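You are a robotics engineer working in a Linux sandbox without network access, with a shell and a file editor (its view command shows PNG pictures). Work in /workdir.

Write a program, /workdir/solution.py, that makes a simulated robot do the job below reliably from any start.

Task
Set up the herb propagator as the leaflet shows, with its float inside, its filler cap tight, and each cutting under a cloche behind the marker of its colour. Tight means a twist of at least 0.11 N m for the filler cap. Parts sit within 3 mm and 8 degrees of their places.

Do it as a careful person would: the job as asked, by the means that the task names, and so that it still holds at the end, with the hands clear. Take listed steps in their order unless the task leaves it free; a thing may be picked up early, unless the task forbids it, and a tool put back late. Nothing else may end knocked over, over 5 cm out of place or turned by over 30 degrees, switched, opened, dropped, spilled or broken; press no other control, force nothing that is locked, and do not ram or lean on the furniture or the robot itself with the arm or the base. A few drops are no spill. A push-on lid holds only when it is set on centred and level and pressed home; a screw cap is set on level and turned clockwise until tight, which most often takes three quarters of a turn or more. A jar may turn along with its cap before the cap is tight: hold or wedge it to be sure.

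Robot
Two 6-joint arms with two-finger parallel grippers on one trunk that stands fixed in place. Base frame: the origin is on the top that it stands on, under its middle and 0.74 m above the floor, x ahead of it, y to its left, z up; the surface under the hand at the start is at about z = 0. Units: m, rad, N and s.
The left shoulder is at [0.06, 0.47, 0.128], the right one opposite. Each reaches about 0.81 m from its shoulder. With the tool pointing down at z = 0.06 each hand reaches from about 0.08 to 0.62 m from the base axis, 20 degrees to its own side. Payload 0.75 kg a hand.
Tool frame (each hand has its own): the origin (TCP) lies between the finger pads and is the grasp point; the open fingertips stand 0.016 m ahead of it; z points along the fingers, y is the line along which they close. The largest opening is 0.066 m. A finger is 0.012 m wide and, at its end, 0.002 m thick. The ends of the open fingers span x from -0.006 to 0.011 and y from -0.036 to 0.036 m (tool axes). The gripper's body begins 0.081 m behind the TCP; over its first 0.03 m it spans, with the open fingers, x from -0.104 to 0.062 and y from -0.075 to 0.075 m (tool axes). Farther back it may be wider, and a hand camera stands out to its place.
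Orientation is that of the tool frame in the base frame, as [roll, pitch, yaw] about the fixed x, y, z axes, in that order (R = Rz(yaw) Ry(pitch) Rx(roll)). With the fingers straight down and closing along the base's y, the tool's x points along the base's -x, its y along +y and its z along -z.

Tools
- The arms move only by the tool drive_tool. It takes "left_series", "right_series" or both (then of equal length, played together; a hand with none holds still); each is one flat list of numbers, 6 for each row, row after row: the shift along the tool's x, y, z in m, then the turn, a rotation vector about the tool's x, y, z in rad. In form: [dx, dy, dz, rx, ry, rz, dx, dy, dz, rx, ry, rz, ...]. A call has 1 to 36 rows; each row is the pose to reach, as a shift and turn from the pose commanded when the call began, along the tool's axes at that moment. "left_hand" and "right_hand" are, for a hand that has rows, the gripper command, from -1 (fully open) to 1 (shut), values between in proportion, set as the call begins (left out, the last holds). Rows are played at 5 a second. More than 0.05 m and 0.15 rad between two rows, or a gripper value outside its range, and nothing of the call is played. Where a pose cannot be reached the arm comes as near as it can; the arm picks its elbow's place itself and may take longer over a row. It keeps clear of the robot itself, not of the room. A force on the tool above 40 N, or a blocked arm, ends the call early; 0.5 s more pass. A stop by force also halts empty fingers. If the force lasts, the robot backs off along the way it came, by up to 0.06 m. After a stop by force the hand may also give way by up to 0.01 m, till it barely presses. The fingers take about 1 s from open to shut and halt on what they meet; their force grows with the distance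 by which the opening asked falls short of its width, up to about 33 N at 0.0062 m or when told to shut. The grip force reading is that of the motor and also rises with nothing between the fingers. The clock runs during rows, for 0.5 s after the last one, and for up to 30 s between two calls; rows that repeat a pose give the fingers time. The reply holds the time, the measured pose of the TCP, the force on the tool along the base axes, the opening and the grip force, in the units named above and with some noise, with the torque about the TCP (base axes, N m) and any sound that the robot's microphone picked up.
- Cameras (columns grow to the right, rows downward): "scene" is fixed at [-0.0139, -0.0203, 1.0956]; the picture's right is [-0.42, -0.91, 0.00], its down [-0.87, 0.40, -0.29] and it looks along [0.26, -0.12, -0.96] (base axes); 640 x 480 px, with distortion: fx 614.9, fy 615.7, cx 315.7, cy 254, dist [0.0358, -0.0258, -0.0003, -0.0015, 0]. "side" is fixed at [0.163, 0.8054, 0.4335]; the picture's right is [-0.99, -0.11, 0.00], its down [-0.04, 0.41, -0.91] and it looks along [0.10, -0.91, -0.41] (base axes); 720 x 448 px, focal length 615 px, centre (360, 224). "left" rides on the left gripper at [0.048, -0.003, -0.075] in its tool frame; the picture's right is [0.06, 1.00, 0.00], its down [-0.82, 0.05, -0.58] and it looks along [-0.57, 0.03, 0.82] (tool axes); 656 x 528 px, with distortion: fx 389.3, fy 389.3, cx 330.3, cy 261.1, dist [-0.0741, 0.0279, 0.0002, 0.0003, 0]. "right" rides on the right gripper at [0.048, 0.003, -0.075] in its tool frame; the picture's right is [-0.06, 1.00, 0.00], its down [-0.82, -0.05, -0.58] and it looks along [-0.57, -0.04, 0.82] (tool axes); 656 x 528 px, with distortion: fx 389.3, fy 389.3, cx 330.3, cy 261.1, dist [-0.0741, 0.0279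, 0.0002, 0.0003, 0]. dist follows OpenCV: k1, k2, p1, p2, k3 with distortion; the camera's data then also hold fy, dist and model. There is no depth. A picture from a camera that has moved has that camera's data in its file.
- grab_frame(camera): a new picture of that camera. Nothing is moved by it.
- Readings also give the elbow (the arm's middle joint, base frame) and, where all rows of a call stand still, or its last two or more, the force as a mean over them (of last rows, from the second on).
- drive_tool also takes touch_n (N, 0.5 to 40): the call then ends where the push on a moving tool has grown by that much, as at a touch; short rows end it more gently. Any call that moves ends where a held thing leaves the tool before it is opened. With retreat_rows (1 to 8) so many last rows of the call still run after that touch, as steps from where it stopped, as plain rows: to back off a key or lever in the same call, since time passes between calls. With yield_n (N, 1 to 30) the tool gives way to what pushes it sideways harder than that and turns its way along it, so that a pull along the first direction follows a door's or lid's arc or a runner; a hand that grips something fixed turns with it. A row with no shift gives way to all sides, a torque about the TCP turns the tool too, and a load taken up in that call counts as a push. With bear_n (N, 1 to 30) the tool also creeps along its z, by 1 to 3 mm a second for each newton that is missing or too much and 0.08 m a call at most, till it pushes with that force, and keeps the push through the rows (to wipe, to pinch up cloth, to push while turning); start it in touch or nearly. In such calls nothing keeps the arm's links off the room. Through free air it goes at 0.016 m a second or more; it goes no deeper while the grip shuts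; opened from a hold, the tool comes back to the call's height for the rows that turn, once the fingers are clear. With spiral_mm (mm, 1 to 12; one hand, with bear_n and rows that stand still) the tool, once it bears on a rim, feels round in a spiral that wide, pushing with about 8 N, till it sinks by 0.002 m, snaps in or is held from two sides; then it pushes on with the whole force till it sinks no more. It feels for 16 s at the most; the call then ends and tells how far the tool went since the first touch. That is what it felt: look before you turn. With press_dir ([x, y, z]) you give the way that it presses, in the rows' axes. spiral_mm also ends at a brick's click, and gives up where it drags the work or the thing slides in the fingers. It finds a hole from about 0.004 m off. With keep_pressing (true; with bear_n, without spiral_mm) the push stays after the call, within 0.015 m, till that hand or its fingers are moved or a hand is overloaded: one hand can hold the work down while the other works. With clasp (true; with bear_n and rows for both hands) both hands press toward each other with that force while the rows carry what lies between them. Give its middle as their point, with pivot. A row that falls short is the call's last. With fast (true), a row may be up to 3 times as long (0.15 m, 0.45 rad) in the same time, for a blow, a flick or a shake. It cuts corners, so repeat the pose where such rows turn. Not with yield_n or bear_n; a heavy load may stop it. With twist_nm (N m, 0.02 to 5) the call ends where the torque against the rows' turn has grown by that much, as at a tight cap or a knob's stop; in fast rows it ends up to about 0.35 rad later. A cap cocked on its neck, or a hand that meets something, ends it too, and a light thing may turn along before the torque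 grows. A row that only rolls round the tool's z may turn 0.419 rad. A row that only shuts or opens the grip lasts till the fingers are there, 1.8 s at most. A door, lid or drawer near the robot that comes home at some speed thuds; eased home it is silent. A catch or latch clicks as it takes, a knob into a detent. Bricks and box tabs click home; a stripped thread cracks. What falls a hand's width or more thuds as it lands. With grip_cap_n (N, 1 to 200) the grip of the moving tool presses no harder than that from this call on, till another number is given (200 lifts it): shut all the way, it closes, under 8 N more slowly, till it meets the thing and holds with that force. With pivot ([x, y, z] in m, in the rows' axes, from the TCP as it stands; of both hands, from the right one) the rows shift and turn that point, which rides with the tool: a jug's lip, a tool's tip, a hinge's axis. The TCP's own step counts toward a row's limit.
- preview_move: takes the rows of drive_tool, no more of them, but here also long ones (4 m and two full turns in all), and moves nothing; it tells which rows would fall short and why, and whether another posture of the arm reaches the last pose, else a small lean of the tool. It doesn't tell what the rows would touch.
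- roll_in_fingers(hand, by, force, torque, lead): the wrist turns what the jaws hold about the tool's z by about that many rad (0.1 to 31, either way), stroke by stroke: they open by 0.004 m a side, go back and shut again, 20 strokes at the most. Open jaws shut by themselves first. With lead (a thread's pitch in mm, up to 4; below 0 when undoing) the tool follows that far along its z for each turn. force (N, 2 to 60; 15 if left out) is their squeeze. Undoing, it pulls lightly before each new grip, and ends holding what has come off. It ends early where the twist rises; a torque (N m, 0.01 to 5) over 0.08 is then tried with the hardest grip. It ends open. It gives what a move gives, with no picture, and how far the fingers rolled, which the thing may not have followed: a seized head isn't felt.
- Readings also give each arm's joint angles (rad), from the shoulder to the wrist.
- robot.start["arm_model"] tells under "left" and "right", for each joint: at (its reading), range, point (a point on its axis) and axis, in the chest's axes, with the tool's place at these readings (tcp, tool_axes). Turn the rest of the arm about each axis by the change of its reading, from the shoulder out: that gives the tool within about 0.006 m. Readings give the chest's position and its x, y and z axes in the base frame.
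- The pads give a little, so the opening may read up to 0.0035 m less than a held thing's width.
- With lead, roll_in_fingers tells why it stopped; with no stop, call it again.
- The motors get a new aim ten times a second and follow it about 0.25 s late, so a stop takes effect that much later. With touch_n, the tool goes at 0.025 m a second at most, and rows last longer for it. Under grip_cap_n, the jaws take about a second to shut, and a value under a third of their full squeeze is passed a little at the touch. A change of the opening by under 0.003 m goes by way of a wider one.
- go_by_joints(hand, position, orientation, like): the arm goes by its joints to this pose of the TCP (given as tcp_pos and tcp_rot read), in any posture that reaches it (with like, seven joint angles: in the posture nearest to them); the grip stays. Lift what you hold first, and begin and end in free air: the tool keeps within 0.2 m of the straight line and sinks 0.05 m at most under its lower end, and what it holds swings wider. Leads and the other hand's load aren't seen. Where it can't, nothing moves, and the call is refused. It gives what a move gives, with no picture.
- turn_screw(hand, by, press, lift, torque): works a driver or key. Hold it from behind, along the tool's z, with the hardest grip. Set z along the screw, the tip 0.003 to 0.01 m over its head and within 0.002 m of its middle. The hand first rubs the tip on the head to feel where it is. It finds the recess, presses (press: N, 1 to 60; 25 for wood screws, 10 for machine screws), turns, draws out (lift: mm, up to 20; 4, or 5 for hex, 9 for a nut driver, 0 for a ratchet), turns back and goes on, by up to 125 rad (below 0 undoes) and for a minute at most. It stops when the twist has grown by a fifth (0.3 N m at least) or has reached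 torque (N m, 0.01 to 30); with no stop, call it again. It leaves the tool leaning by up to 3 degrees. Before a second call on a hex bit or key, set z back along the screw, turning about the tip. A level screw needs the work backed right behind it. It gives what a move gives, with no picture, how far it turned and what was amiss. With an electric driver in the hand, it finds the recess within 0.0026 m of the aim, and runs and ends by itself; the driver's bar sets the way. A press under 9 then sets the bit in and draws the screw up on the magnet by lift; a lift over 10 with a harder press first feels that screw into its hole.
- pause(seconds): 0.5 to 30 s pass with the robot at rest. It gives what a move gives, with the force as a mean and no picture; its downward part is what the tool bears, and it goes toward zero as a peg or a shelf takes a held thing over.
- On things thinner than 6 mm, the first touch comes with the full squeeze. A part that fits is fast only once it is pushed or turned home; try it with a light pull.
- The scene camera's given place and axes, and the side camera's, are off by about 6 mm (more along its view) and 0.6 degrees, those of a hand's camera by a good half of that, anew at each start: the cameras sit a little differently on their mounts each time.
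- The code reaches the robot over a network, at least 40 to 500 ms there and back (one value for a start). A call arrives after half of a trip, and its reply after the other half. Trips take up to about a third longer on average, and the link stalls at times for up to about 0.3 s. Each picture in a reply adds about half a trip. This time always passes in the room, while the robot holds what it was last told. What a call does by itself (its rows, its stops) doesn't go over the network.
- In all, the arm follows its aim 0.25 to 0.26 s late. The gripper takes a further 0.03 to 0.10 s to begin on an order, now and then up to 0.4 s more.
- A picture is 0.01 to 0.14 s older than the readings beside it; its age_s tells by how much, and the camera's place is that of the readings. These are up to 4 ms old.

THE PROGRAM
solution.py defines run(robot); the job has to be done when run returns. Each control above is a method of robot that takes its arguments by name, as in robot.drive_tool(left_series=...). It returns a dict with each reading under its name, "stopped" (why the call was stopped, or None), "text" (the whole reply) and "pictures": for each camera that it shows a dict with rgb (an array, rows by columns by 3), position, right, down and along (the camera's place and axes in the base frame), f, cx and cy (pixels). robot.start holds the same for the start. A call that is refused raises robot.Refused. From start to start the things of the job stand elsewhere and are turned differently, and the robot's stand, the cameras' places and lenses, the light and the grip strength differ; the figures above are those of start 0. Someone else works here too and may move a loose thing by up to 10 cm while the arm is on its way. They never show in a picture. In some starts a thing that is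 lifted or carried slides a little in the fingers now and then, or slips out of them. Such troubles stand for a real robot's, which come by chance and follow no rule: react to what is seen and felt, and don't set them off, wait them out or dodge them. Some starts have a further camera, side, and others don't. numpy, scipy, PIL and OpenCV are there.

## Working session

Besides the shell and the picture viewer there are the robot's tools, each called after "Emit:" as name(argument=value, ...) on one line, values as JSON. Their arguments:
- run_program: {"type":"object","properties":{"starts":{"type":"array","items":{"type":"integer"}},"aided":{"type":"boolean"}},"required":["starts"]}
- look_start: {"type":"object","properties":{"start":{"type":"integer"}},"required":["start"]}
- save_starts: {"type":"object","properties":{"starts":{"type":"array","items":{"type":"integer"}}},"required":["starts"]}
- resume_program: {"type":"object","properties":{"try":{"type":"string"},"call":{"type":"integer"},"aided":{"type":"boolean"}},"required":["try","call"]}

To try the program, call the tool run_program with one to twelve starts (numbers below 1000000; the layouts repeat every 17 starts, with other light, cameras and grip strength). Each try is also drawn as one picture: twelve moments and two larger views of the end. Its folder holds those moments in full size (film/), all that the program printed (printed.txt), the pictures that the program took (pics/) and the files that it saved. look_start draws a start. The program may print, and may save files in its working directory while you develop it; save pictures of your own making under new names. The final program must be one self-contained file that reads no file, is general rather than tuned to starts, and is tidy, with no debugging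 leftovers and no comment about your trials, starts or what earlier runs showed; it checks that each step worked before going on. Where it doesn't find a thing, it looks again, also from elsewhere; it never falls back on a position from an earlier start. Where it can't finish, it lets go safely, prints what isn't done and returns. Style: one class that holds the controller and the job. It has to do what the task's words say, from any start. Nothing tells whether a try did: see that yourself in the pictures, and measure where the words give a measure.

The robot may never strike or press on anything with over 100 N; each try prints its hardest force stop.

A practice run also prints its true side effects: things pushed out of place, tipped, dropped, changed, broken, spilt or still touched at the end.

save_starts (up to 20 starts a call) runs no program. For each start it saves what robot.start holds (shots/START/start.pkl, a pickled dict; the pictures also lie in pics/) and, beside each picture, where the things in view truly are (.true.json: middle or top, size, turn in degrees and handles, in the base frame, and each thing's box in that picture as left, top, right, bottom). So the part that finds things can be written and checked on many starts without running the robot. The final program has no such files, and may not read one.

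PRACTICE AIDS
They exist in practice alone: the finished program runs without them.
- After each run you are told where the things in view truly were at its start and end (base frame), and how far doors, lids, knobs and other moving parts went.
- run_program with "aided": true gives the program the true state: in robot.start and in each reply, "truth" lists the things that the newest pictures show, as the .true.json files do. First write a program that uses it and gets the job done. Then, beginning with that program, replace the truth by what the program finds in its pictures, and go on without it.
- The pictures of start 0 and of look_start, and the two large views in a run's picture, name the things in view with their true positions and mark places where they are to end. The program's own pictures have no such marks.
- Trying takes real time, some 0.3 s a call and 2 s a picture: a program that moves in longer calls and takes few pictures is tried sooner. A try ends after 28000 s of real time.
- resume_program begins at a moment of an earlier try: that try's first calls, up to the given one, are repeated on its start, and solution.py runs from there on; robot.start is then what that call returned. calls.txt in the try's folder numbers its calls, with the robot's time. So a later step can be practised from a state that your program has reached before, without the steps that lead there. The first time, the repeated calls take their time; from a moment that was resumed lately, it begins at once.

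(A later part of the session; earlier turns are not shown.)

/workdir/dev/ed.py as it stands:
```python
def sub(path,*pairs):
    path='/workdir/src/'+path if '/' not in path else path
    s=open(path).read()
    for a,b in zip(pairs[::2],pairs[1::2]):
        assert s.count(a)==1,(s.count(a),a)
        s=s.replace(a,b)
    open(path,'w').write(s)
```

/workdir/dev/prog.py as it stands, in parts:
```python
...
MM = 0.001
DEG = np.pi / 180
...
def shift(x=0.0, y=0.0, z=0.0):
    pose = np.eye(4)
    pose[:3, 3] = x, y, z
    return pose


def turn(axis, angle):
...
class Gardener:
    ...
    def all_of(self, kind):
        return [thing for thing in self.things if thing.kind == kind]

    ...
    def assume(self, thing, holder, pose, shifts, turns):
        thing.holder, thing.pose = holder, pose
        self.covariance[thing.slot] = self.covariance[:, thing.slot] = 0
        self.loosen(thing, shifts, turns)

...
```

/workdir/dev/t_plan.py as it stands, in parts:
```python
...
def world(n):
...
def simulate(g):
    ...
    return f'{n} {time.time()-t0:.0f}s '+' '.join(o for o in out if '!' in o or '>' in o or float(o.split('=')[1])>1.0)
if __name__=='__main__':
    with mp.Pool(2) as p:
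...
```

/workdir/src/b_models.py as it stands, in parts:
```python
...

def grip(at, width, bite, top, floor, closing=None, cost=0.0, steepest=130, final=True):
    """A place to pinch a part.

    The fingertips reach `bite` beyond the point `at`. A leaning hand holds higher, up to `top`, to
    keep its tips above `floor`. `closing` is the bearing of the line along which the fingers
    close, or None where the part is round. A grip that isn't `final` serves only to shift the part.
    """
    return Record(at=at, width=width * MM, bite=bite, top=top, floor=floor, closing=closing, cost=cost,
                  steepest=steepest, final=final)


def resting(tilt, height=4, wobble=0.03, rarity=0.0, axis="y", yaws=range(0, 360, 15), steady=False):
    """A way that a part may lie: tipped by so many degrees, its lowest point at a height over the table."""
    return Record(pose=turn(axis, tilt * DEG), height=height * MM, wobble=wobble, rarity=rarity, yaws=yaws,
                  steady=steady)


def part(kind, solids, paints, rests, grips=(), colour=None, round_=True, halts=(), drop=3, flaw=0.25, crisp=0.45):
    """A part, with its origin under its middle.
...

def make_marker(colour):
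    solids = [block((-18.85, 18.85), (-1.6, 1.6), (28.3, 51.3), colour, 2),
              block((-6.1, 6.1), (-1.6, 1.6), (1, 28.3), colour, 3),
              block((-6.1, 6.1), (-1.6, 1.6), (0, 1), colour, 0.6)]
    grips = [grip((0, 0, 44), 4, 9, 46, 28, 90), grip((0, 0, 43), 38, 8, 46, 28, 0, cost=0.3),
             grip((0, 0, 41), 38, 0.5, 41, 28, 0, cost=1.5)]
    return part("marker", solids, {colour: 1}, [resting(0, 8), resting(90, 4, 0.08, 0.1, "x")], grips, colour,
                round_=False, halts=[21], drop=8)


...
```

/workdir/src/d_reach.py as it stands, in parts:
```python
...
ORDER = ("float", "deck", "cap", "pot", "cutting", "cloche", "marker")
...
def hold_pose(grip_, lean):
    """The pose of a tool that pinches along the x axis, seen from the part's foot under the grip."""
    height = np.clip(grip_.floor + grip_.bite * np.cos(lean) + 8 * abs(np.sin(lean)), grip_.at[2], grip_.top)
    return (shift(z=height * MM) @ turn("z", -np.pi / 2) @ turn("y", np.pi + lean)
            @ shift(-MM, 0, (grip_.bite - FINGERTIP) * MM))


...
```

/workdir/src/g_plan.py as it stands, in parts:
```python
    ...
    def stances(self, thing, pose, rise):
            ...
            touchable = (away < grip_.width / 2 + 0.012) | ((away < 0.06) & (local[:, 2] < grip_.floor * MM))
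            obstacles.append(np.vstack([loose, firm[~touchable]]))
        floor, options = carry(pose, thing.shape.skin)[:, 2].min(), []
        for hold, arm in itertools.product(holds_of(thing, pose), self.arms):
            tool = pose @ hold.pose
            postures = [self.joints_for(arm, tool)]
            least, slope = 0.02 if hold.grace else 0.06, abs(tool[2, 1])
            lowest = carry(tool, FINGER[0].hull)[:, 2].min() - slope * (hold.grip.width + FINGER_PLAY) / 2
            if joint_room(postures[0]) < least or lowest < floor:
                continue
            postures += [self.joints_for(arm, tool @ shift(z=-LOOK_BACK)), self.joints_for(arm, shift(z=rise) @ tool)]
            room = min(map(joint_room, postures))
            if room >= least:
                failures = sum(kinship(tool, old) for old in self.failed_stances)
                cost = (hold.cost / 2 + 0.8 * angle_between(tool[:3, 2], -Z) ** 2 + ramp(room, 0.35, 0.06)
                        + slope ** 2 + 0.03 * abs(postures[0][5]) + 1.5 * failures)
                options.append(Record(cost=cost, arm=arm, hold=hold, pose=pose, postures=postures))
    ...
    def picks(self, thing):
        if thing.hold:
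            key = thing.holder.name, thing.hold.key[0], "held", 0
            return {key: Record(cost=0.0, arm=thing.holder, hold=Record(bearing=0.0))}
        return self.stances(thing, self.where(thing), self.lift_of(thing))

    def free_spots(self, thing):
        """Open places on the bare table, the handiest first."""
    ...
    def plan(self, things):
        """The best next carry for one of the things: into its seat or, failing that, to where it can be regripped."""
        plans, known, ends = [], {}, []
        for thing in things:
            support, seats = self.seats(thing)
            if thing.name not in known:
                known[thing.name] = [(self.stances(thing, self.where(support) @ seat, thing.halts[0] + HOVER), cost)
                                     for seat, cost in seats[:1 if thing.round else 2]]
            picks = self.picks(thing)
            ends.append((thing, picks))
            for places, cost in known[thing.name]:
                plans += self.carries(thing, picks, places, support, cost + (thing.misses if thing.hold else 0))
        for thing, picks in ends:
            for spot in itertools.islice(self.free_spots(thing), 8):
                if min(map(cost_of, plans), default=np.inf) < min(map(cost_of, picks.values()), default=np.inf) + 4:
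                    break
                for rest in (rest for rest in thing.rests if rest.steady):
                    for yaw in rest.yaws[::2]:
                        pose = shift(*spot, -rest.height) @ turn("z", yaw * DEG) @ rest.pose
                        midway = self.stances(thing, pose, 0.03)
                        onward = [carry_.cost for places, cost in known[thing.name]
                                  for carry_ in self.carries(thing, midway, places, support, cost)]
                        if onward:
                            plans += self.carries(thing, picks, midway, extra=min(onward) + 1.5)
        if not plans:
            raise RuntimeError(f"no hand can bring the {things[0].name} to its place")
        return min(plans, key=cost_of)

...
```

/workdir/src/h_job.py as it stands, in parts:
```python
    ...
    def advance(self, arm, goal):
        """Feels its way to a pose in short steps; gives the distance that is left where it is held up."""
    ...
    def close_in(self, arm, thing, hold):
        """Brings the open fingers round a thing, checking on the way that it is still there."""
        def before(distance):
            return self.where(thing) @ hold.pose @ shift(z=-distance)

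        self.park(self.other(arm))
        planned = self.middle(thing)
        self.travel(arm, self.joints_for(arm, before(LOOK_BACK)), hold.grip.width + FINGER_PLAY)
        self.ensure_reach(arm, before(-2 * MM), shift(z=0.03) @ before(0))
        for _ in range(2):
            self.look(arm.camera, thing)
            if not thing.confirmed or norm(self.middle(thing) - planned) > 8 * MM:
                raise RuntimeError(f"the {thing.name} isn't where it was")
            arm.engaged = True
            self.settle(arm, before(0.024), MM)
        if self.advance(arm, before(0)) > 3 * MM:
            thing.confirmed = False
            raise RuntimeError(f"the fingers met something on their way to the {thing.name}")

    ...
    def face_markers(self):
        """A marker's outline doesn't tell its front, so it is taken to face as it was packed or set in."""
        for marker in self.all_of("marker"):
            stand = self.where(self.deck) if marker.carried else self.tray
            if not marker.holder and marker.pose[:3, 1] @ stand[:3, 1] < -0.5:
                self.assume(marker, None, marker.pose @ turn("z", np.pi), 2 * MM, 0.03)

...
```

```bash
cd /workdir/dev && python - <<'EOF'
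from ed import sub
sub('b_models.py',
'''steepest=130, final=True):
    """A place to pinch a part.

    The fingertips reach `bite` beyond the point `at`. A leaning hand holds higher, up to `top`, to
    keep its tips above `floor`. `closing` is the bearing of the line along which the fingers
    close, or None where the part is round. A grip that isn't `final` serves only to shift the part.
    """''','''steepest=130, final=True, across=1):
    """A place to pinch a part.

    The point `at` lies `bite` behind the fingertips and `across` along the tool's x. A leaning hand
    holds higher, up to `top`, to keep its tips above `floor`. `closing` is the bearing of the line
    along which the fingers close, or None where the part is round. A grip that isn't `final` serves
    only to shift the part.
    """''',
'steepest=steepest, final=final)','steepest=steepest, final=final, across=across)',
'''def make_marker(colour):
''','''def make_marker(colour):
    """Lying flat, it is pinched by its edges with one corner of the fingertips."""
''',
'''    grips = [grip((0, 0, 44), 4, 9, 46, 28, 90), grip((0, 0, 43), 38, 8, 46, 28, 0, cost=0.3),
             grip((0, 0, 41), 38, 0.5, 41, 28, 0, cost=1.5)]
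    return part("marker", solids, {colour: 1}, [resting(0, 8), resting(90, 4, 0.08, 0.1, "x")], grips, colour,
                round_=False, halts=[21], drop=8)
''','''    grips = [grip((0, 0, 44), 4, 9, 46, 28, 90), grip((0, 0, 43), 38, 8, 46, 28, 0, cost=0.3),
             *[grip((0, 0, 42), 38, 1.7, 42, 28, 0, cost=1.5, across=across) for across in (-0.7, 7)]]
    rests = [resting(0, 8), resting(-90, 4, 0.08, 0.1, "x", steady=True)]
    return part("marker", solids, {colour: 1}, rests, grips, colour, round_=False, halts=[21], drop=8)
''')
sub('d_reach.py','@ shift(-MM, 0, (grip_','@ shift(-grip_.across * MM, 0, (grip_')
sub('g_plan.py',
'''            for spot in itertools.islice(self.free_spots(thing), 8):
                if min(map(cost_of, plans), default=np.inf) < min(map(cost_of, picks.values()), default=np.inf) + 4:
                    break
''','''            least = min(map(cost_of, picks.values()), default=np.inf)
            for count, spot in enumerate(self.free_spots(thing)):
                if min(map(cost_of, plans), default=np.inf) <= least + 4 + count / 2:
                    break
''',
'or lowest < floor:','or lowest < floor - 3 * MM * hold.grace:')
sub('h_job.py',
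'''        if self.advance(arm, before(0)) > 3 * MM:
''','''        deeper = 2 * MM if hold.grip.bite < 2 else 0
        if self.advance(arm, before(-deeper)) > 3 * MM + deeper:
''')
EOF
../build.sh; cat > t_mark.py <<'EOF'
"""t_mark.py -- plans for the markers with the propagator at many poses; and for a dropped marker."""
from t_plan import *
def built(n,x,y,yaw):
    g=world(n); g.assume(g.trough,None,shift(x,y)@turn('z',yaw*DEG),MM,.01)
    for kind in ORDER[:-1]:
        for t in g.all_of(kind):
            s,seats=g.seats(t); g.assume(t,s,seats[-1][0],MM,.01); t.installed=t.found=True
    g.tray=g.fixtures[-2][1]; g.face_markers()
    return g
def one(a):
    g=built(*a[:4]); t0=time.time()
    if len(a)>4:
        for t in g.all_of('marker'):
            s,seats=g.seats(t); g.assume(t,s,seats[0][0],MM,.01); t.installed=True
        t=g.all_of('marker')[a[4]]; t.installed=False; g.assume(t,None,shift(.3,-.3)@turn('z',a[3]*5*DEG)@t.rests[1].pose,MM,.01)
    out=simulate(g)
    return f'{a} {time.time()-t0:.0f}s '+' '.join(out).replace('mar:',' ')
if __name__=='__main__':
    with mp.Pool(2) as p:
        for x in p.imap(one,eval(sys.argv[1])): print(x,flush=True)
EOF
time python t_mark.py "[(13,.27,.07,yaw) for yaw in range(0,360,30)]+[(2,.29,.14,yaw) for yaw in range(15,360,30)]"
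```

```text
(13, 0.27, 0.07, 0) 7s bl r1/-10=0.5 re r1/-10=0.5 ye r1/-20=0.6
(13, 0.27, 0.07, 30) 5s re r1/-10=0.5 bl r1/-10=0.6 ye r1/-50=1.8
(13, 0.27, 0.07, 60) 21s re r1/-10=0.5 bl r/-10=4.4 ye l/-30=12.8
(13, 0.27, 0.07, 90) 22s re r1/0=1.0 bl r/20=4.4 ye l/-30=12.8
(13, 0.27, 0.07, 120) 13s re r1/-10=1.5 bl r1/-20=3.3 ye r2/-60=7.0>T ye l3/50=2.7
(13, 0.27, 0.07, 150) 6s re r1/-20=2.4 bl r1/-20=2.9 ye r1/-30=4.1
(13, 0.27, 0.07, 180) 6s ye r1/-20=2.4 bl r1/-20=3.0 re r1/30=4.2
(13, 0.27, 0.07, 210) 18s ye r1/-10=1.2 bl r1/30=3.7 !!red marker
(13, 0.27, 0.07, 240) 9s ye r1/0=0.7 bl r/-20=4.3 re r/-30=5.4
(13, 0.27, 0.07, 270) 6s ye r1/-10=0.5 bl r1/-30=1.1 re r/-30=4.6
(13, 0.27, 0.07, 300) 7s bl r1/-10=0.5 ye r1/-10=0.5 re r1/-30=1.0
(13, 0.27, 0.07, 330) 7s bl r1/-10=0.5 ye r1/-10=0.5 re r1/-10=0.5
(2, 0.29, 0.14, 15) 7s re r1/-20=0.7 bl r1/-30=1.0 ye r1/-50=2.0
(2, 0.29, 0.14, 45) 6s re r1/-20=0.9 ye l1/20=3.1 bl r/30=5.0
(2, 0.29, 0.14, 75) 12s ye l1/20=2.4 re r/-20=5.2 bl r/-30=6.1
(2, 0.29, 0.14, 105) 13s ye l1/30=2.1 re r1/30=4.1 bl r2/-60=7.9>T bl l3/50=3.6
(2, 0.29, 0.14, 135) 14s ye l1/-30=1.3 re r1/30=4.7 bl r2/-60=6.9>T bl l3/60=2.7
(2, 0.29, 0.14, 165) 18s ye l1/-30=1.3 re r2/-60=6.9>T re l3/60=2.7 bl r2/-60=6.9>T bl l3/60=2.7
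(2, 0.29, 0.14, 195) 13s ye l1/-30=1.5 re l/30=5.1 bl r2/-60=7.0>T bl l3/60=2.7
(2, 0.29, 0.14, 225) 20s ye l1/-30=1.2 re l/-30=4.9 !!blue marker
(2, 0.29, 0.14, 255) 10s ye l1/-30=1.3 bl r/-30=4.7 re l/-30=4.9
(2, 0.29, 0.14, 285) 8s ye r1/-20=0.7 bl r1/-50=1.9 re l/-30=4.9
(2, 0.29, 0.14, 315) 7s ye r1/-20=0.6 bl r1/-30=1.0 re r1/-40=1.4
(2, 0.29, 0.14, 345) 5s re r1/-20=0.7 bl r1/-20=0.8 ye r1/-30=1.0
real	2m14.197s
user	4m20.546s
sys	0m0.279s
```

```bash
cd /workdir/dev && time python t_mark.py "[(13,x,.02,yaw,yaw//20%3) for x in (.2,.3) for yaw in range(0,360,20)]" | cut -c5-
```

```text
 0.2, 0.02, 0, 0) 14s !!red marker
 0.2, 0.02, 20, 1) 1s bl r2/-50=3.8
 0.2, 0.02, 40, 2) 1s !!yellow marker
 0.2, 0.02, 60, 0) 1s !!red marker
 0.2, 0.02, 80, 1) 13s !!blue marker
 0.2, 0.02, 100, 2) 6s ye r3/-90=10.8>T ye l3/60=4.4
 0.2, 0.02, 120, 0) 5s re r2/-90=7.3>T re l3/60=3.8
 0.2, 0.02, 140, 1) 5s bl r3/-90=8.0>T bl l3/60=3.2
 0.2, 0.02, 160, 2) 6s ye r2/-90=7.6>T ye l3/60=4.4
 0.2, 0.02, 180, 0) 1s !!red marker
 0.2, 0.02, 200, 1) 1s !!blue marker
 0.2, 0.02, 220, 2) 12s !!yellow marker
 0.2, 0.02, 240, 0) 7s re r3/70=9.6>T re l2/-60=4.2
 0.2, 0.02, 260, 1) 13s !!blue marker
 0.2, 0.02, 280, 2) 1s !!yellow marker
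 0.2, 0.02, 300, 0) 14s !!red marker
 0.2, 0.02, 320, 1) 1s !!blue marker
 0.2, 0.02, 340, 2) 14s !!yellow marker
 0.3, 0.02, 0, 0) 2s re r3/60=5.3
 0.3, 0.02, 20, 1) 1s bl r2/-50=3.8
 0.3, 0.02, 40, 2) 1s !!yellow marker
 0.3, 0.02, 60, 0) 1s !!red marker
 0.3, 0.02, 80, 1) 15s !!blue marker
 0.3, 0.02, 100, 2) 15s !!yellow marker
 0.3, 0.02, 120, 0) 15s !!red marker
 0.3, 0.02, 140, 1) 4s bl r3/-90=7.5>T bl l3/60=2.7
 0.3, 0.02, 160, 2) 3s ye r2/-90=5.8>T ye l3/60=2.7
 0.3, 0.02, 180, 0) 1s !!red marker
 0.3, 0.02, 200, 1) 1s !!blue marker
 0.3, 0.02, 220, 2) 6s ye r2/100=7.2>T ye l3/60=3.2
 0.3, 0.02, 240, 0) 5s re r2/90=7.3>T re l3/60=3.7
 0.3, 0.02, 260, 1) 4s bl r3/90=7.6>T bl r3/50=2.7
 0.3, 0.02, 280, 2) 1s !!yellow marker
 0.3, 0.02, 300, 0) 5s re r3/90=7.1>T re r3/50=3.3
 0.3, 0.02, 320, 1) 1s !!blue marker
 0.3, 0.02, 340, 2) 10s ye r2/-90=11.0>T ye r3/40=6.1
real	1m48.587s
user	3m25.823s
sys	0m0.421s
```

```bash
cd /workdir; ls; wc -l src/*; cat build.sh; cat solution.py; ls runs | tail -12
```

```text
build.sh
dev
pics
runs
shots
solution.py
src
start0
tmp
  276 src/a_geometry.py
  179 src/b_models.py
  349 src/c_vision.py
   71 src/d_reach.py
  257 src/e_filter.py
  183 src/f_motion.py
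  117 src/g_plan.py
  400 src/h_job.py
 1832 total
#!/bin/bash
cd /workdir && cat src/?_*.py > dev/prog.py
import sys; sys.path.insert(0,'/workdir/dev')
from trial import *
def run(robot):
    trial(robot)
026_start111
026_start113
026_start116
026_start118
027_start106
027_start108
027_start113
027_start120
027_start121
027_start122
027_start124
027_start126
```

```bash
cd /workdir; cat src/g_plan.py; cat src/d_reach.py
```

```text
    # ------------------------------------------------------------ planning

    def seats(self, thing):
        """What a part is to sit on, and its poses there, each with a cost."""
        if thing.kind == "float":
            return self.trough, [(shift(*np.r_[WELL, 5.5] * MM), 0)]
        if thing.kind == "deck":
            return self.trough, [(shift(z=DECK_TOP), 0)]
        if thing.kind == "cap":
            return self.deck, [(shift(*np.multiply(NECK, MM), height), 0) for height in (CAP_LOOSE, CAP_TIGHT)]
        if thing.kind == "marker":
            seat = shift(STATIONS[thing.colour] * MM, MARKER_ROW * MM)
            return self.deck, [(seat, 0), (seat @ turn("z", np.pi), 8)]
        taken = [other.pose[0, 3] for other in self.all_of(thing.kind) if other.installed and other is not thing]
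        free = [x * MM for colour, x in STATIONS.items()
                if thing.colour in (None, colour) and all(abs(x * MM - other) > 0.03 for other in taken)]
        depth = {"pot": 36.3, "cutting": 14, "cloche": 0}[thing.kind]
        return self.deck, [(shift(x, POT_ROW * MM, -depth * MM), 0) for x in free]

    def stances(self, thing, pose, rise):
        """The cheapest stance for each arm and kind of hold in which a thing at a pose is held and lifted."""
        built = [other for other in self.things if other.installed and other is not thing]
        loose = self.obstacles(self.arms[0], [thing, *built, *self.arms])
        firm = np.vstack([carry(pose, thing.shape.skin)] + [carry(self.where(one), one.shape.skin) for one in built])
        local, obstacles = carry(invert(pose), firm), []
        for grip_ in thing.grips:
            away = norm(local - np.array(grip_.at) * MM, axis=1)
            touchable = (away < grip_.width / 2 + 0.012) | ((away < 0.06) & (local[:, 2] < grip_.floor * MM))
            obstacles.append(np.vstack([loose, firm[~touchable]]))
        floor, options = carry(pose, thing.shape.skin)[:, 2].min(), []
        for hold, arm in itertools.product(holds_of(thing, pose), self.arms):
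            tool = pose @ hold.pose
            postures = [self.joints_for(arm, tool)]
            least, slope = 0.02 if hold.grace else 0.06, abs(tool[2, 1])
            lowest = carry(tool, FINGER[0].hull)[:, 2].min() - slope * (hold.grip.width + FINGER_PLAY) / 2
            if joint_room(postures[0]) < least or lowest < floor - 3 * MM * hold.grace:
                continue
            postures += [self.joints_for(arm, tool @ shift(z=-LOOK_BACK)), self.joints_for(arm, shift(z=rise) @ tool)]
            room = min(map(joint_room, postures))
            if room >= least:
                failures = sum(kinship(tool, old) for old in self.failed_stances)
                cost = (hold.cost / 2 + 0.8 * angle_between(tool[:3, 2], -Z) ** 2 + ramp(room, 0.35, 0.06)
                        + slope ** 2 + 0.03 * abs(postures[0][5]) + 1.5 * failures)
                options.append(Record(cost=cost, arm=arm, hold=hold, pose=pose, postures=postures))
        best = {}
        for option in sorted(options, key=cost_of):
            key = option.arm.name, *option.hold.key
            if key in best and best[key].cost <= option.cost:
                continue
            gap = min(self.clearance(option.arm, joints, option.hold.grip.width + FINGER_PLAY, obstacles[key[1]])
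                      for joints in option.postures[:2])
            option.cost += 2.5 * ramp(gap, 0.02, MM) ** 2
            if gap > (-3 * MM if option.hold.grace else MM):
                best[key] = min(option, best.get(key, option), key=cost_of)
        return best

    @staticmethod
    def carries(thing, picks, places, support=None, extra=0.0):
        """The ways to take a thing in one of some stances and to put it down in one of the others."""
        for key in picks.keys() & places.keys():
            pick, place = picks[key], places[key]
            if place.hold.grip.final or not support:
                yield Record(cost=pick.cost + place.cost + extra, thing=thing, arm=pick.arm, hold=pick.hold,
                             support=support, goal=place.pose @ turn("z", place.hold.bearing - pick.hold.bearing))

    def picks(self, thing):
        if thing.hold:
            key = thing.holder.name, thing.hold.key[0], "held", 0
            return {key: Record(cost=0.0, arm=thing.holder, hold=Record(bearing=0.0))}
        return self.stances(thing, self.where(thing), self.lift_of(thing))

    def free_spots(self, thing):
        """Open places on the bare table, the handiest first."""
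        others = self.obstacles(self.arms[0], [thing, *self.arms])
        spots = np.array(list(itertools.product(np.arange(0.08, 0.58, 0.02), np.arange(-0.56, 0.57, 0.02))))
        room = cKDTree(others[others[:, 2] < 0.15, :2]).query(spots)[0]
        usable = (room > thing.shape.radius + 0.02) & (cKDTree(self.boards[:, :2]).query(spots)[0] > 0.055)
        reach, away = norm(np.abs(spots) - shoulder(1)[:2], axis=1), norm(spots - self.middle(thing)[:2], axis=1)
        merit = 6 * np.minimum(room, 0.13) - 2 * np.abs(reach - 0.35) - 0.5 * away
        while usable.any():
            spot = spots[np.argmax(np.where(usable, merit, -np.inf))]
            usable &= norm(spots - spot, axis=1) > 0.12
            yield spot

    def plan(self, things):
        """The best next carry for one of the things: into its seat or, failing that, to where it can be regripped."""
        plans, known, ends = [], {}, []
        for thing in things:
            support, seats = self.seats(thing)
            if thing.name not in known:
                known[thing.name] = [(self.stances(thing, self.where(support) @ seat, thing.halts[0] + HOVER), cost)
                                     for seat, cost in seats[:1 if thing.round else 2]]
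            picks = self.picks(thing)
            ends.append((thing, picks))
            for places, cost in known[thing.name]:
                plans += self.carries(thing, picks, places, support, cost + (thing.misses if thing.hold else 0))
        for thing, picks in ends:
            least = min(map(cost_of, picks.values()), default=np.inf)
            for count, spot in enumerate(self.free_spots(thing)):
                if min(map(cost_of, plans), default=np.inf) <= least + 4 + count / 2:
                    break
                for rest in (rest for rest in thing.rests if rest.steady):
                    for yaw in rest.yaws[::2]:
                        pose = shift(*spot, -rest.height) @ turn("z", yaw * DEG) @ rest.pose
                        midway = self.stances(thing, pose, 0.03)
                        onward = [carry_.cost for places, cost in known[thing.name]
                                  for carry_ in self.carries(thing, midway, places, support, cost)]
                        if onward:
                            plans += self.carries(thing, picks, midway, extra=min(onward) + 1.5)
        if not plans:
            raise RuntimeError(f"no hand can bring the {things[0].name} to its place")
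        return min(plans, key=cost_of)

    @staticmethod
    def lift_of(thing):
        return max(0.03, thing.halts[0] + 5 * MM if thing.holder else 0)

# ---------------------------------------------------------------- reach and clearance

ORDER = ("float", "deck", "cap", "pot", "cutting", "cloche", "marker")
FINGER_PLAY = 0.010
LOOK_BACK = 0.060
HOVER = 0.020
WELL_VOTES = 40
FIRM_TOUCH = 9
ATTEMPTS = 30
SPARE = 0.1
SQUEEZE = {"deck": 40}
SEARCH_SPOTS = [(0.3, -0.3), (0.15, -0.15), (0.48, -0.25), (0.45, -0.48), (0.24, -0.5), (0.36, -0.05),
                (0.18, 0.1), (0.25, 0.32), (0.42, 0.25), (0.4, 0.48)]
SIGHT_LINE = np.array([-np.sin(17 * DEG), 0, np.cos(17 * DEG)])


@functools.cache
def fingers(tenths_of_mm):
    return shape_of([solid for sign in (1, -1) for solid in finger_solids(tenths_of_mm * MM / 20, sign)])


def distance_to(solids, points):
    """The least distance from convex solids to the points, as far as it is under 5 cm."""
    least = 0.05
    for solid in solids:
        near = points[((points > solid.hull.min(0) - least) & (points < solid.hull.max(0) + least)).all(1)]
        least = (near @ solid.planes[:, :3].T + solid.planes[:, 3]).max(1).min(initial=least)
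    return least


def kinship(tool, other):
    """How alike two grasps are, from 0 to 1."""
    return (ramp(norm(tool[:3, 3] - other[:3, 3]), 0.03, 0.01) * ramp(abs(tool[:3, 1] @ other[:3, 1]), 0.7, 1)
            * ramp(tool[:3, 2] @ other[:3, 2], 0.7, 1))


def hold_pose(grip_, lean):
    """The pose of a tool that pinches along the x axis, seen from the part's foot under the grip."""
    height = np.clip(grip_.floor + grip_.bite * np.cos(lean) + 8 * abs(np.sin(lean)), grip_.at[2], grip_.top)
    return (shift(z=height * MM) @ turn("z", -np.pi / 2) @ turn("y", np.pi + lean)
            @ shift(-grip_.across * MM, 0, (grip_.bite - FINGERTIP) * MM))


def holds_of(thing, pose):
    """The ways to pinch a thing at a pose from above.

    The hold that it is in already is one of them, and is judged with some grace. A marker
    that the hand's camera sees edge-on is hard to measure, so such holds cost more.
    """
    spins = np.arange(0, 360, 15) * DEG + np.arctan2(pose[2, 1], pose[2, 0])
    ways = []
    for number, grip_ in enumerate(thing.grips):
        bearings = spins if thing.round else np.array([grip_.closing, grip_.closing + 180]) * DEG
        ways += [(number, lean, shift(*np.multiply(grip_.at[:2], MM)), hold_pose(grip_, lean * DEG), bearings)
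                 for lean in range(-grip_.steepest, grip_.steepest + 1, 10)]
    if thing.hold:
        tool = invert(thing.pose)
        bearings = spins - np.arctan2(tool[1, 1], tool[0, 1]) if thing.round else [0]
        ways.append((thing.hold.key[0], "held", np.eye(4), tool, bearings))
    for number, lean, foot, tool, bearings in ways:
        grace = lean == "held"
        for index, bearing in enumerate(bearings):
            turned = foot @ turn("z", bearing) @ tool
            _, slope, rise, _ = pose[2] @ turned
            if abs(slope) < (0.75 if thing.round else 0.3) and rise < (-0.4 if grace else -0.49):
                sight = unit(carry(turned, HAND_CAMERA) - thing.shape.middle)
                edge_on = ramp(abs(sight[1]), 0.4, 0.1) if thing.kind == "marker" else 0
                yield Record(key=(number, lean, 0 if thing.round else index), grip=thing.grips[number],
                             cost=thing.grips[number].cost + edge_on, bearing=bearing, pose=turned, grace=grace)
```

```bash
cd /workdir; cat src/h_job.py
```

```text
    # ------------------------------------------------------------ handling

    def advance(self, arm, goal):
        """Feels its way to a pose in short steps; gives the distance that is left where it is held up."""
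        way = goal[:3, 3] - self.where(arm)[:3, 3]
        left, way, stalls = norm(way), unit(way), 0
        while left > 0.7 * MM and stalls < 2:
            stride = min(left, 4.5 * MM)
            self.step(arm, shift(*way * (stride - left)) @ goal)
            gain = left - way @ (goal[:3, 3] - self.where(arm)[:3, 3])
            left, stalls = left - gain, stalls + 1 if gain < 0.3 * stride else 0
            if arm.force[2] > FIRM_TOUCH:
                break
        return left

    @contextlib.contextmanager
    def trying(self, tool):
        """Notes the stance if the work in it fails, so that the next plan prefers another."""
        self.failed_stances.append(tool)
        yield
        self.failed_stances.pop()

    def close_in(self, arm, thing, hold):
        """Brings the open fingers round a thing, checking on the way that it is still there."""
        def before(distance):
            return self.where(thing) @ hold.pose @ shift(z=-distance)

        self.park(self.other(arm))
        planned = self.middle(thing)
        self.travel(arm, self.joints_for(arm, before(LOOK_BACK)), hold.grip.width + FINGER_PLAY)
        self.ensure_reach(arm, before(-2 * MM), shift(z=0.03) @ before(0))
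        for _ in range(2):
            self.look(arm.camera, thing)
            if not thing.confirmed or norm(self.middle(thing) - planned) > 8 * MM:
                raise RuntimeError(f"the {thing.name} isn't where it was")
            arm.engaged = True
            self.settle(arm, before(0.024), MM)
        deeper = 2 * MM if hold.grip.bite < 2 else 0
        if self.advance(arm, before(-deeper)) > 3 * MM + deeper:
            thing.confirmed = False
            raise RuntimeError(f"the fingers met something on their way to the {thing.name}")

    def fetch(self, arm, thing, hold):
        self.close_in(arm, thing, hold)
        self.set_fingers(arm, 0, grip_cap_n=SQUEEZE.get(thing.kind, 18))
        arm.grasp = arm.opening
        if not -4 * MM < arm.grasp - hold.grip.width < 3 * MM:
            self.set_fingers(arm, max(hold.grip.width, arm.grasp) + FINGER_PLAY)
            thing.confirmed = False
            raise RuntimeError(f"the fingers closed to {arm.grasp / MM:.1f} mm on the {thing.name}")
        lift, held = self.lift_of(thing), invert(self.where(arm)) @ self.where(thing)
        pinch = carry(held @ hold.pose, (FINGERTIP - hold.grip.bite) * MM * Z)
        squared = from_twist(np.r_[pinch * (1, 0, 1), np.cross(held[:3, :3] @ hold.pose[:3, 1], Y)])
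        self.assume(thing, arm, squared @ shift(*-pinch) @ held, MM, 0.025)
        arm.load, thing.hold, thing.carried, thing.misses = thing, hold, True, 0
        self.step(arm, shift(z=lift) @ self.where(arm))
        arm.engaged = False
        self.watch_load(arm)

    def watch_load(self, arm):
        """Measures how the load sits in the fingers; if it has swung there, the carry needs a new plan."""
        thing, axis = arm.load, arm.load.pose[:3, 2]
        thing.misses = 0 if self.look(arm.camera, thing).shows(thing) else thing.misses + 1
        if angle_between(axis, thing.pose[:3, 2]) > 12 * DEG:
            raise RuntimeError(f"the {thing.name} has swung in the fingers")

    def deliver(self, arm, support, goal):
        """Lowers the load to a pose, which goes with its support's, and lets go of it if it has got there."""
        thing, seat = arm.load, invert(self.where(support)) @ goal

        def above(height):
            return shift(z=height) @ self.where(support) @ seat @ invert(thing.pose)

        def centre(height, tolerance):
            self.watch_load(arm)
            if support and not support.confirmed:
                raise RuntimeError(f"the {support.name} isn't where it was")
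            arm.engaged = True
            self.settle(arm, above(height), tolerance)

        self.park(self.other(arm))
        self.travel(arm, self.joints_for(arm, above(thing.halts[0] + HOVER)))
        self.ensure_reach(arm, above(-2 * MM))
        for _ in range(2):
            centre(thing.halts[0], 0.8 * MM)
        for halt in thing.halts[1:]:
            if support and self.advance(arm, above(halt + MM)) < 2 * MM:
                centre(halt, 0.5 * MM)
        left = self.advance(arm, above(-1.5 * MM))
        if thing.kind != "cutting":
            self.loosen(thing, 0.5 * MM, min(0.05, MM / thing.shape.radius))
            self.look(arm.camera, thing)
        if support and (left > thing.drop + 2 * MM or angle_between(self.where(thing)[:3, 2], Z) > 7 * DEG):
            self.loosen(thing, 2 * MM, 0.05)
            raise RuntimeError(f"the {thing.name} doesn't go into its place")
        self.hand_over(thing, support)
        self.loosen(thing, 1.5 * MM, min(0.05, 2 * MM / thing.shape.radius))
        self.let_go(arm)

    def let_go(self, arm):
        arm.load.hold = arm.load = None
        self.set_fingers(arm, arm.opening + FINGER_PLAY)
        self.back_off(arm)

    def back_off(self, arm):
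        """Draws the hand straight back, or its load up. What it has touched may have shifted the deck a little."""
        arm.engaged = False
        self.loosen(self.deck, [0.4 * MM, 0.4 * MM, 0], [0, 0, 0.004])
        way = (arm.load.halts[0] + HOVER) * Z if arm.load else -LOOK_BACK * self.where(arm)[:3, 2]
        for share in (1, 0.5):
            tool = shift(*share * way) @ self.where(arm)
            if joint_room(self.joints_for(arm, tool)) > 0:
                self.step(arm, tool)
                break

    def misfit(self, thing):
        """How far a part is from its seat, as a share of what is allowed."""
        support, seats = self.seats(thing)
        pose, shares = self.relative(support, thing)[0], []
        for seat, _ in seats:
            off = carry(pose, thing.shape.middle) - carry(seat, thing.shape.middle)
            off[2] -= np.clip(off[2], -2.5 * MM, MM)
            turned = angle_between(pose[:3, 2], Z) if thing.round else norm(between(seat, pose)[3:])
            shares.append(max(norm(off) / (3 * MM), turned / (8 * DEG)))
        return min(shares)

    def verify(self, thing, arm, spare=0.0):
        """Measures a part in its seat, from further sides while there is doubt.

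        Nothing centres a cloche, so it has to leave a share of what is allowed to `spare`.
        """
        allowed = 1 - spare if thing.kind == "cloche" else 1
        thing.installed, thing.judged = False, True
        self.hand_over(thing, self.seats(thing)[0])
        sightings = self.look(arm.camera, thing).shows(thing)
        for _ in range(3):
            if sightings >= 2 and not allowed - 0.3 < self.misfit(thing) < allowed + 1:
                break
            sightings += self.inspect(self.middle(thing), 0.13 + thing.shape.radius, arm, thing, 35 * DEG).shows(thing)
        if not sightings:
            self.account_for(thing)
        elif self.misfit(thing) > allowed:
            raise RuntimeError(f"the {thing.name} doesn't sit right")
        thing.installed = True
        if thing is self.deck:
            self.hand_over(self.deck, None)
            self.hand_over(self.trough, self.deck)

    def account_for(self, thing):
        """Searches all over for a part that doesn't show in its seat; if it is nowhere else, it is in there."""
        support = self.seats(thing)[0]
        pose = self.relative(support, thing)[0]
        self.lose(thing)
        self.survey([thing])
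        if thing.found:
            raise RuntimeError(f"the {thing.name} isn't where it was put")
        print(f"The {thing.name} was put in its place, but the pictures don't confirm it.")
        self.assume(thing, support, pose, MM, 0.01)
        thing.found = thing.confirmed = True

    def lose(self, thing):
        self.hand_over(thing, None)
        thing.found = thing.confirmed = thing.judged = thing.installed = False

    def note_fall(self, thing):
        """A part that slipped out over its seat is looked for there first."""
        support, seats = self.seats(thing)
        fallen = self.relative(support, thing)[0]
        self.lose(thing)
        for seat, _ in seats[::-1]:
            if norm((fallen - seat)[:2, 3]) < 0.015:
                self.assume(thing, support, seat, 3 * MM, min(0.1, 3 * MM / thing.shape.radius))
                thing.found = True

    def clear_hands(self):
        """After a mishap: sees what is still held and draws the hands away."""
        self.relax()
        for arm in self.arms:
            if self.has_dropped(arm):
                self.note_fall(arm.load)
                arm.load.hold = arm.load = None
            if arm.engaged:
                self.back_off(arm)

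    # ------------------------------------------------------------ the job

    def nearest_arm(self, point):
        return min(self.arms, key=lambda arm: norm(point - shoulder(arm.side)))

    def survey(self, needed):
        """Looks about until the needed things, and all that are in doubt, have been seen twice alike."""
        lost = [self.middle(thing)[:2] for thing in needed if not thing.found and self.prepared]
        places, tries = [*lost, None, *lost, *SEARCH_SPOTS, None], []
        while True:
            doubtful = [thing for thing in self.things if thing.found and not thing.confirmed
                        and thing.kind != "leaflet" and tries.count(id(thing)) < 12]
            if doubtful:
                thing = min(doubtful, key=lambda thing: (thing is not self.trough, -self.middle(thing)[1]))
                tries.append(id(thing))
                point = self.middle(thing)
                self.inspect(point, 0.2 + thing.shape.radius, self.nearest_arm(point), thing)
                if tries.count(id(thing)) % 4 == 0 and not thing.confirmed and not thing.installed:
                    self.lose(thing)
            elif all(thing.found for thing in needed) or not places:
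                return
            elif (place := places.pop(0)) is None:
                self.park(*self.arms)
                self.look(self.scene)
            else:
                self.inspect(np.r_[place, 0.02], 0.34, self.nearest_arm(np.r_[place, 0]))

    def study(self, arm, thing, count):
        """Looks at a large part from several sides, which pins down both the part and the arm's errors."""
        if not arm.gauged:
            self.covariance[arm.slot, arm.slot] += np.diag(JOINT_DOUBT ** 2) / 4
        for number in range(count):
            self.inspect(self.middle(thing), 0.26, arm, thing, (15 + number % 2 * 15) * DEG)
        arm.gauged = True

    def note_board(self, board):
        """Finds a board from the parts that stand as they were packed, and enters its holders as obstacles."""
        packed, seen = np.transpose([(complex(x, y) * MM, complex(*self.where(thing)[:2, 3]))
                                     for kind, x, y in board.packed for thing in self.all_of(kind)])
        guesses = []
        for i, j in itertools.combinations(range(len(seen)), 2):
            yaw = np.angle(seen[j] - seen[i]) - np.angle(packed[j] - packed[i])
            origins = seen - packed * np.exp(1j * yaw)
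            votes = ramp(np.abs(origins - origins[i]), 0.025, 0).sum()
            guesses.append((votes, shift(origins[i].real, origins[i].imag) @ turn("z", yaw)))
        pose = max(guesses, key=first_of)[1]
        self.fixtures.append((board.holders, pose))
        self.boards = np.vstack([self.boards, carry(pose, board.ground.skin)])
        return pose

    def prepare(self):
        self.survey(self.things)
        for thing in (self.trough, self.deck):
            if not thing.found:
                raise RuntimeError(f"the {thing.name} isn't to be seen")
        arm = self.nearest_arm(self.middle(self.deck))
        self.study(arm, self.deck, 3)
        self.study(arm, self.trough, 2)
        if not self.trough.confirmed or self.trough.well_votes < WELL_VOTES / 2:
            raise RuntimeError("the trough's well doesn't show")
        self.tray, _ = map(self.note_board, BOARDS)
        self.prepared = self.trough.installed = True

    def face_markers(self):
        """A marker's outline doesn't tell its front, so it is taken to face as it was packed or set in."""
        for marker in self.all_of("marker"):
            stand = self.where(self.deck) if marker.carried else self.tray
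            if not marker.holder and marker.pose[:3, 1] @ stand[:3, 1] < -0.5:
                self.assume(marker, None, marker.pose @ turn("z", np.pi), 2 * MM, 0.03)

    def install(self, waiting):
        """Carries one of the waiting parts to its place, or to where it can be gripped better.

        One that has been handled comes first, as it may be in the way of the others.
        """
        waiting = [thing for thing in waiting if thing.hold] or waiting
        self.survey([self.trough, self.deck, *waiting])
        found = [thing for thing in waiting if thing.found]
        if not found:
            raise RuntimeError(f"the {waiting[0].name} isn't to be seen")
        self.face_markers()
        for thing in found:
            if not thing.hold and not thing.judged and self.misfit(thing) < 2:
                self.verify(thing, self.nearest_arm(self.middle(thing)), SPARE)
                return
        plan = self.plan([thing for thing in found if thing.carried] or found)
        arm, thing = plan.arm, plan.thing
        if not arm.gauged:
            self.study(arm, self.deck, 4)
        if not thing.hold:
            with self.trying(self.where(thing) @ plan.hold.pose):
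                self.fetch(arm, thing, plan.hold)
        with self.trying(plan.goal @ invert(thing.pose)):
            self.deliver(arm, plan.support, plan.goal)
        if plan.support:
            thing.placings += 1
            self.verify(thing, arm, SPARE * max(5 - thing.placings, 0))
        else:
            thing.confirmed = False

    def roll_range(self, arm):
        """How far the last joint lets the hand roll freely round the cap, against and with the clock."""
        obstacles, ends = self.obstacles(arm, [self.cap, self.deck]), []
        for notch in np.outer([0.2, -0.2], arm.side * ROLL):
            joints = arm.joints
            for _ in range(8):
                further = joints + notch
                if joint_room(further) > 0.05 and self.clearance(arm, further, arm.opening, obstacles) > 0.01:
                    joints = further
            ends.append(joints[5])
        return ends

    def screw(self, arm, hold, angle):
        """Turns the cap stroke by stroke, centring the hand each time; tells whether the twist stopped it twice."""
        cap, goal, stops = self.cap, self.cap_turned + angle, 0
        start, end = self.roll_range(arm)[::1 if angle > 0 else -1]
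        for _ in range(20):
            self.drive(arm, [arm.command + (start - arm.command[5]) * ROLL])
            self.look(arm.camera, cap)
            tool = self.where(cap) @ hold.pose
            self.settle(arm, tool @ turn("z", between(tool, self.where(arm))[5]))
            self.set_fingers(arm, 0, grip_cap_n=26)
            before = arm.joints
            sunk = shift(z=arm.side * (end - start) * CAP_LEAD) @ self.where(arm)
            stroke = self.joints_for(arm, sunk) - before + (end - start) * ROLL
            reason = self.play(arm, [arm.command + stroke], twist_nm=CAP_TWIST if angle > 0 else 2 * CAP_TWIST)
            turned = arm.side * (before[5] - arm.joints[5])
            self.set_fingers(arm, hold.grip.width + FINGER_PLAY)
            self.cap_turned += turned
            cap.pose[2, 3] = np.clip(cap.pose[2, 3] - turned * CAP_LEAD, CAP_TIGHT, CAP_LOOSE)
            self.loosen(cap, [0, 0, MM], 0.01)
            self.loosen(self.deck, [MM, MM, 0], [0, 0, 0.01])
            if reason and "torque" not in reason:
                raise RuntimeError(f"the stroke on the cap was cut short ({reason.split(';')[0]})")
            stops = stops + 1 if reason else 0
            if stops == 2 or (goal - self.cap_turned) * angle <= 0:
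                break
        return stops == 2

    def tighten(self):
        """Screws the cap down till the twist rises. If it doesn't come down, it is undone and set on anew."""
        cap = self.cap
        self.survey([self.deck])
        stances = [stance for stance in self.stances(cap, self.where(cap), 0).values() if stance.hold.key[1] == 0]
        if not stances:
            raise RuntimeError("no hand can turn the cap")
        stance = min(stances, key=lambda stance: stance.cost - 0.5 * stance.arm.gauged)
        arm = stance.arm
        if not arm.gauged:
            self.study(arm, self.deck, 4)
        with self.trying(self.where(cap) @ stance.hold.pose):
            self.close_in(arm, cap, stance.hold)
            stopped = self.screw(arm, stance.hold, 6 * np.pi)
        self.back_off(arm)
        for _ in range(2):
            self.inspect(self.middle(cap), 0.15, arm, cap, 45 * DEG)
        if cap.pose[2, 3] > (CAP_LOOSE + CAP_TIGHT) / 2:
            self.close_in(arm, cap, stance.hold)
            self.screw(arm, stance.hold, -self.cap_turned - 1)
            self.cap_turned, cap.installed = 0.0, False
            raise RuntimeError("the cap doesn't come down on its thread")
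        if not stopped:
            raise RuntimeError("the cap isn't tight yet")
        self.cap_tight = True

    def check_over(self):
        """Measures once more the parts that later work could have disturbed."""
        for thing in self.all_of("cloche") + self.all_of("marker"):
            arm = self.nearest_arm(self.middle(self.deck))
            self.loosen(thing, [MM, MM, 0.3 * MM], 0.01)
            view = self.inspect(self.middle(thing), 0.13 + thing.shape.radius, arm, thing, 30 * DEG)
            if not view.shows(thing) or self.misfit(thing) > 0.8:
                self.verify(thing, arm, SPARE)
        self.checked = True

    def undone(self):
        """What is still to do, in the leaflet's order, as pairs of a description and a step."""
        steps = [] if self.prepared else [("find the parts", self.prepare)]
        for kind in ORDER:
            waiting = [thing for thing in self.all_of(kind) if not thing.installed]
            steps += [(f"put the {thing.name} in", functools.partial(self.install, waiting)) for thing in waiting]
            if kind == "cap" and not self.cap_tight:
                steps.append(("tighten the cap", self.tighten))
        return steps if self.checked else steps + [("check it all over", self.check_over)]

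    def stand_down(self, arm):
        """Sets down what the hand still holds on whatever is under it, and takes the hand away."""
        with contextlib.suppress(RuntimeError, self.robot.Refused):
            if arm.load:
                self.advance(arm, shift(z=-self.where(arm)[2, 3]) @ self.where(arm))
        with contextlib.suppress(RuntimeError, self.robot.Refused):
            if arm.load:
                self.let_go(arm)
            elif arm.engaged:
                self.back_off(arm)
            self.park(arm)

    def work(self):
        for arm in self.arms:
            self.command_anew(arm, arm.home)
        attempts = collections.Counter()
        while (steps := self.undone()) and attempts[len(steps)] < ATTEMPTS:
            attempts[len(steps)] += 1
            try:
                self.clear_hands()
                steps[0][1]()
            except (RuntimeError, self.robot.Refused) as trouble:
                print(f"Setback: {trouble}.")
        for arm in self.arms:
            self.stand_down(arm)
        print(f"Not done: {', '.join(text for text, _ in steps)}." if steps else "The propagator is set up.")


def run(robot):
    Gardener(robot).work()
```

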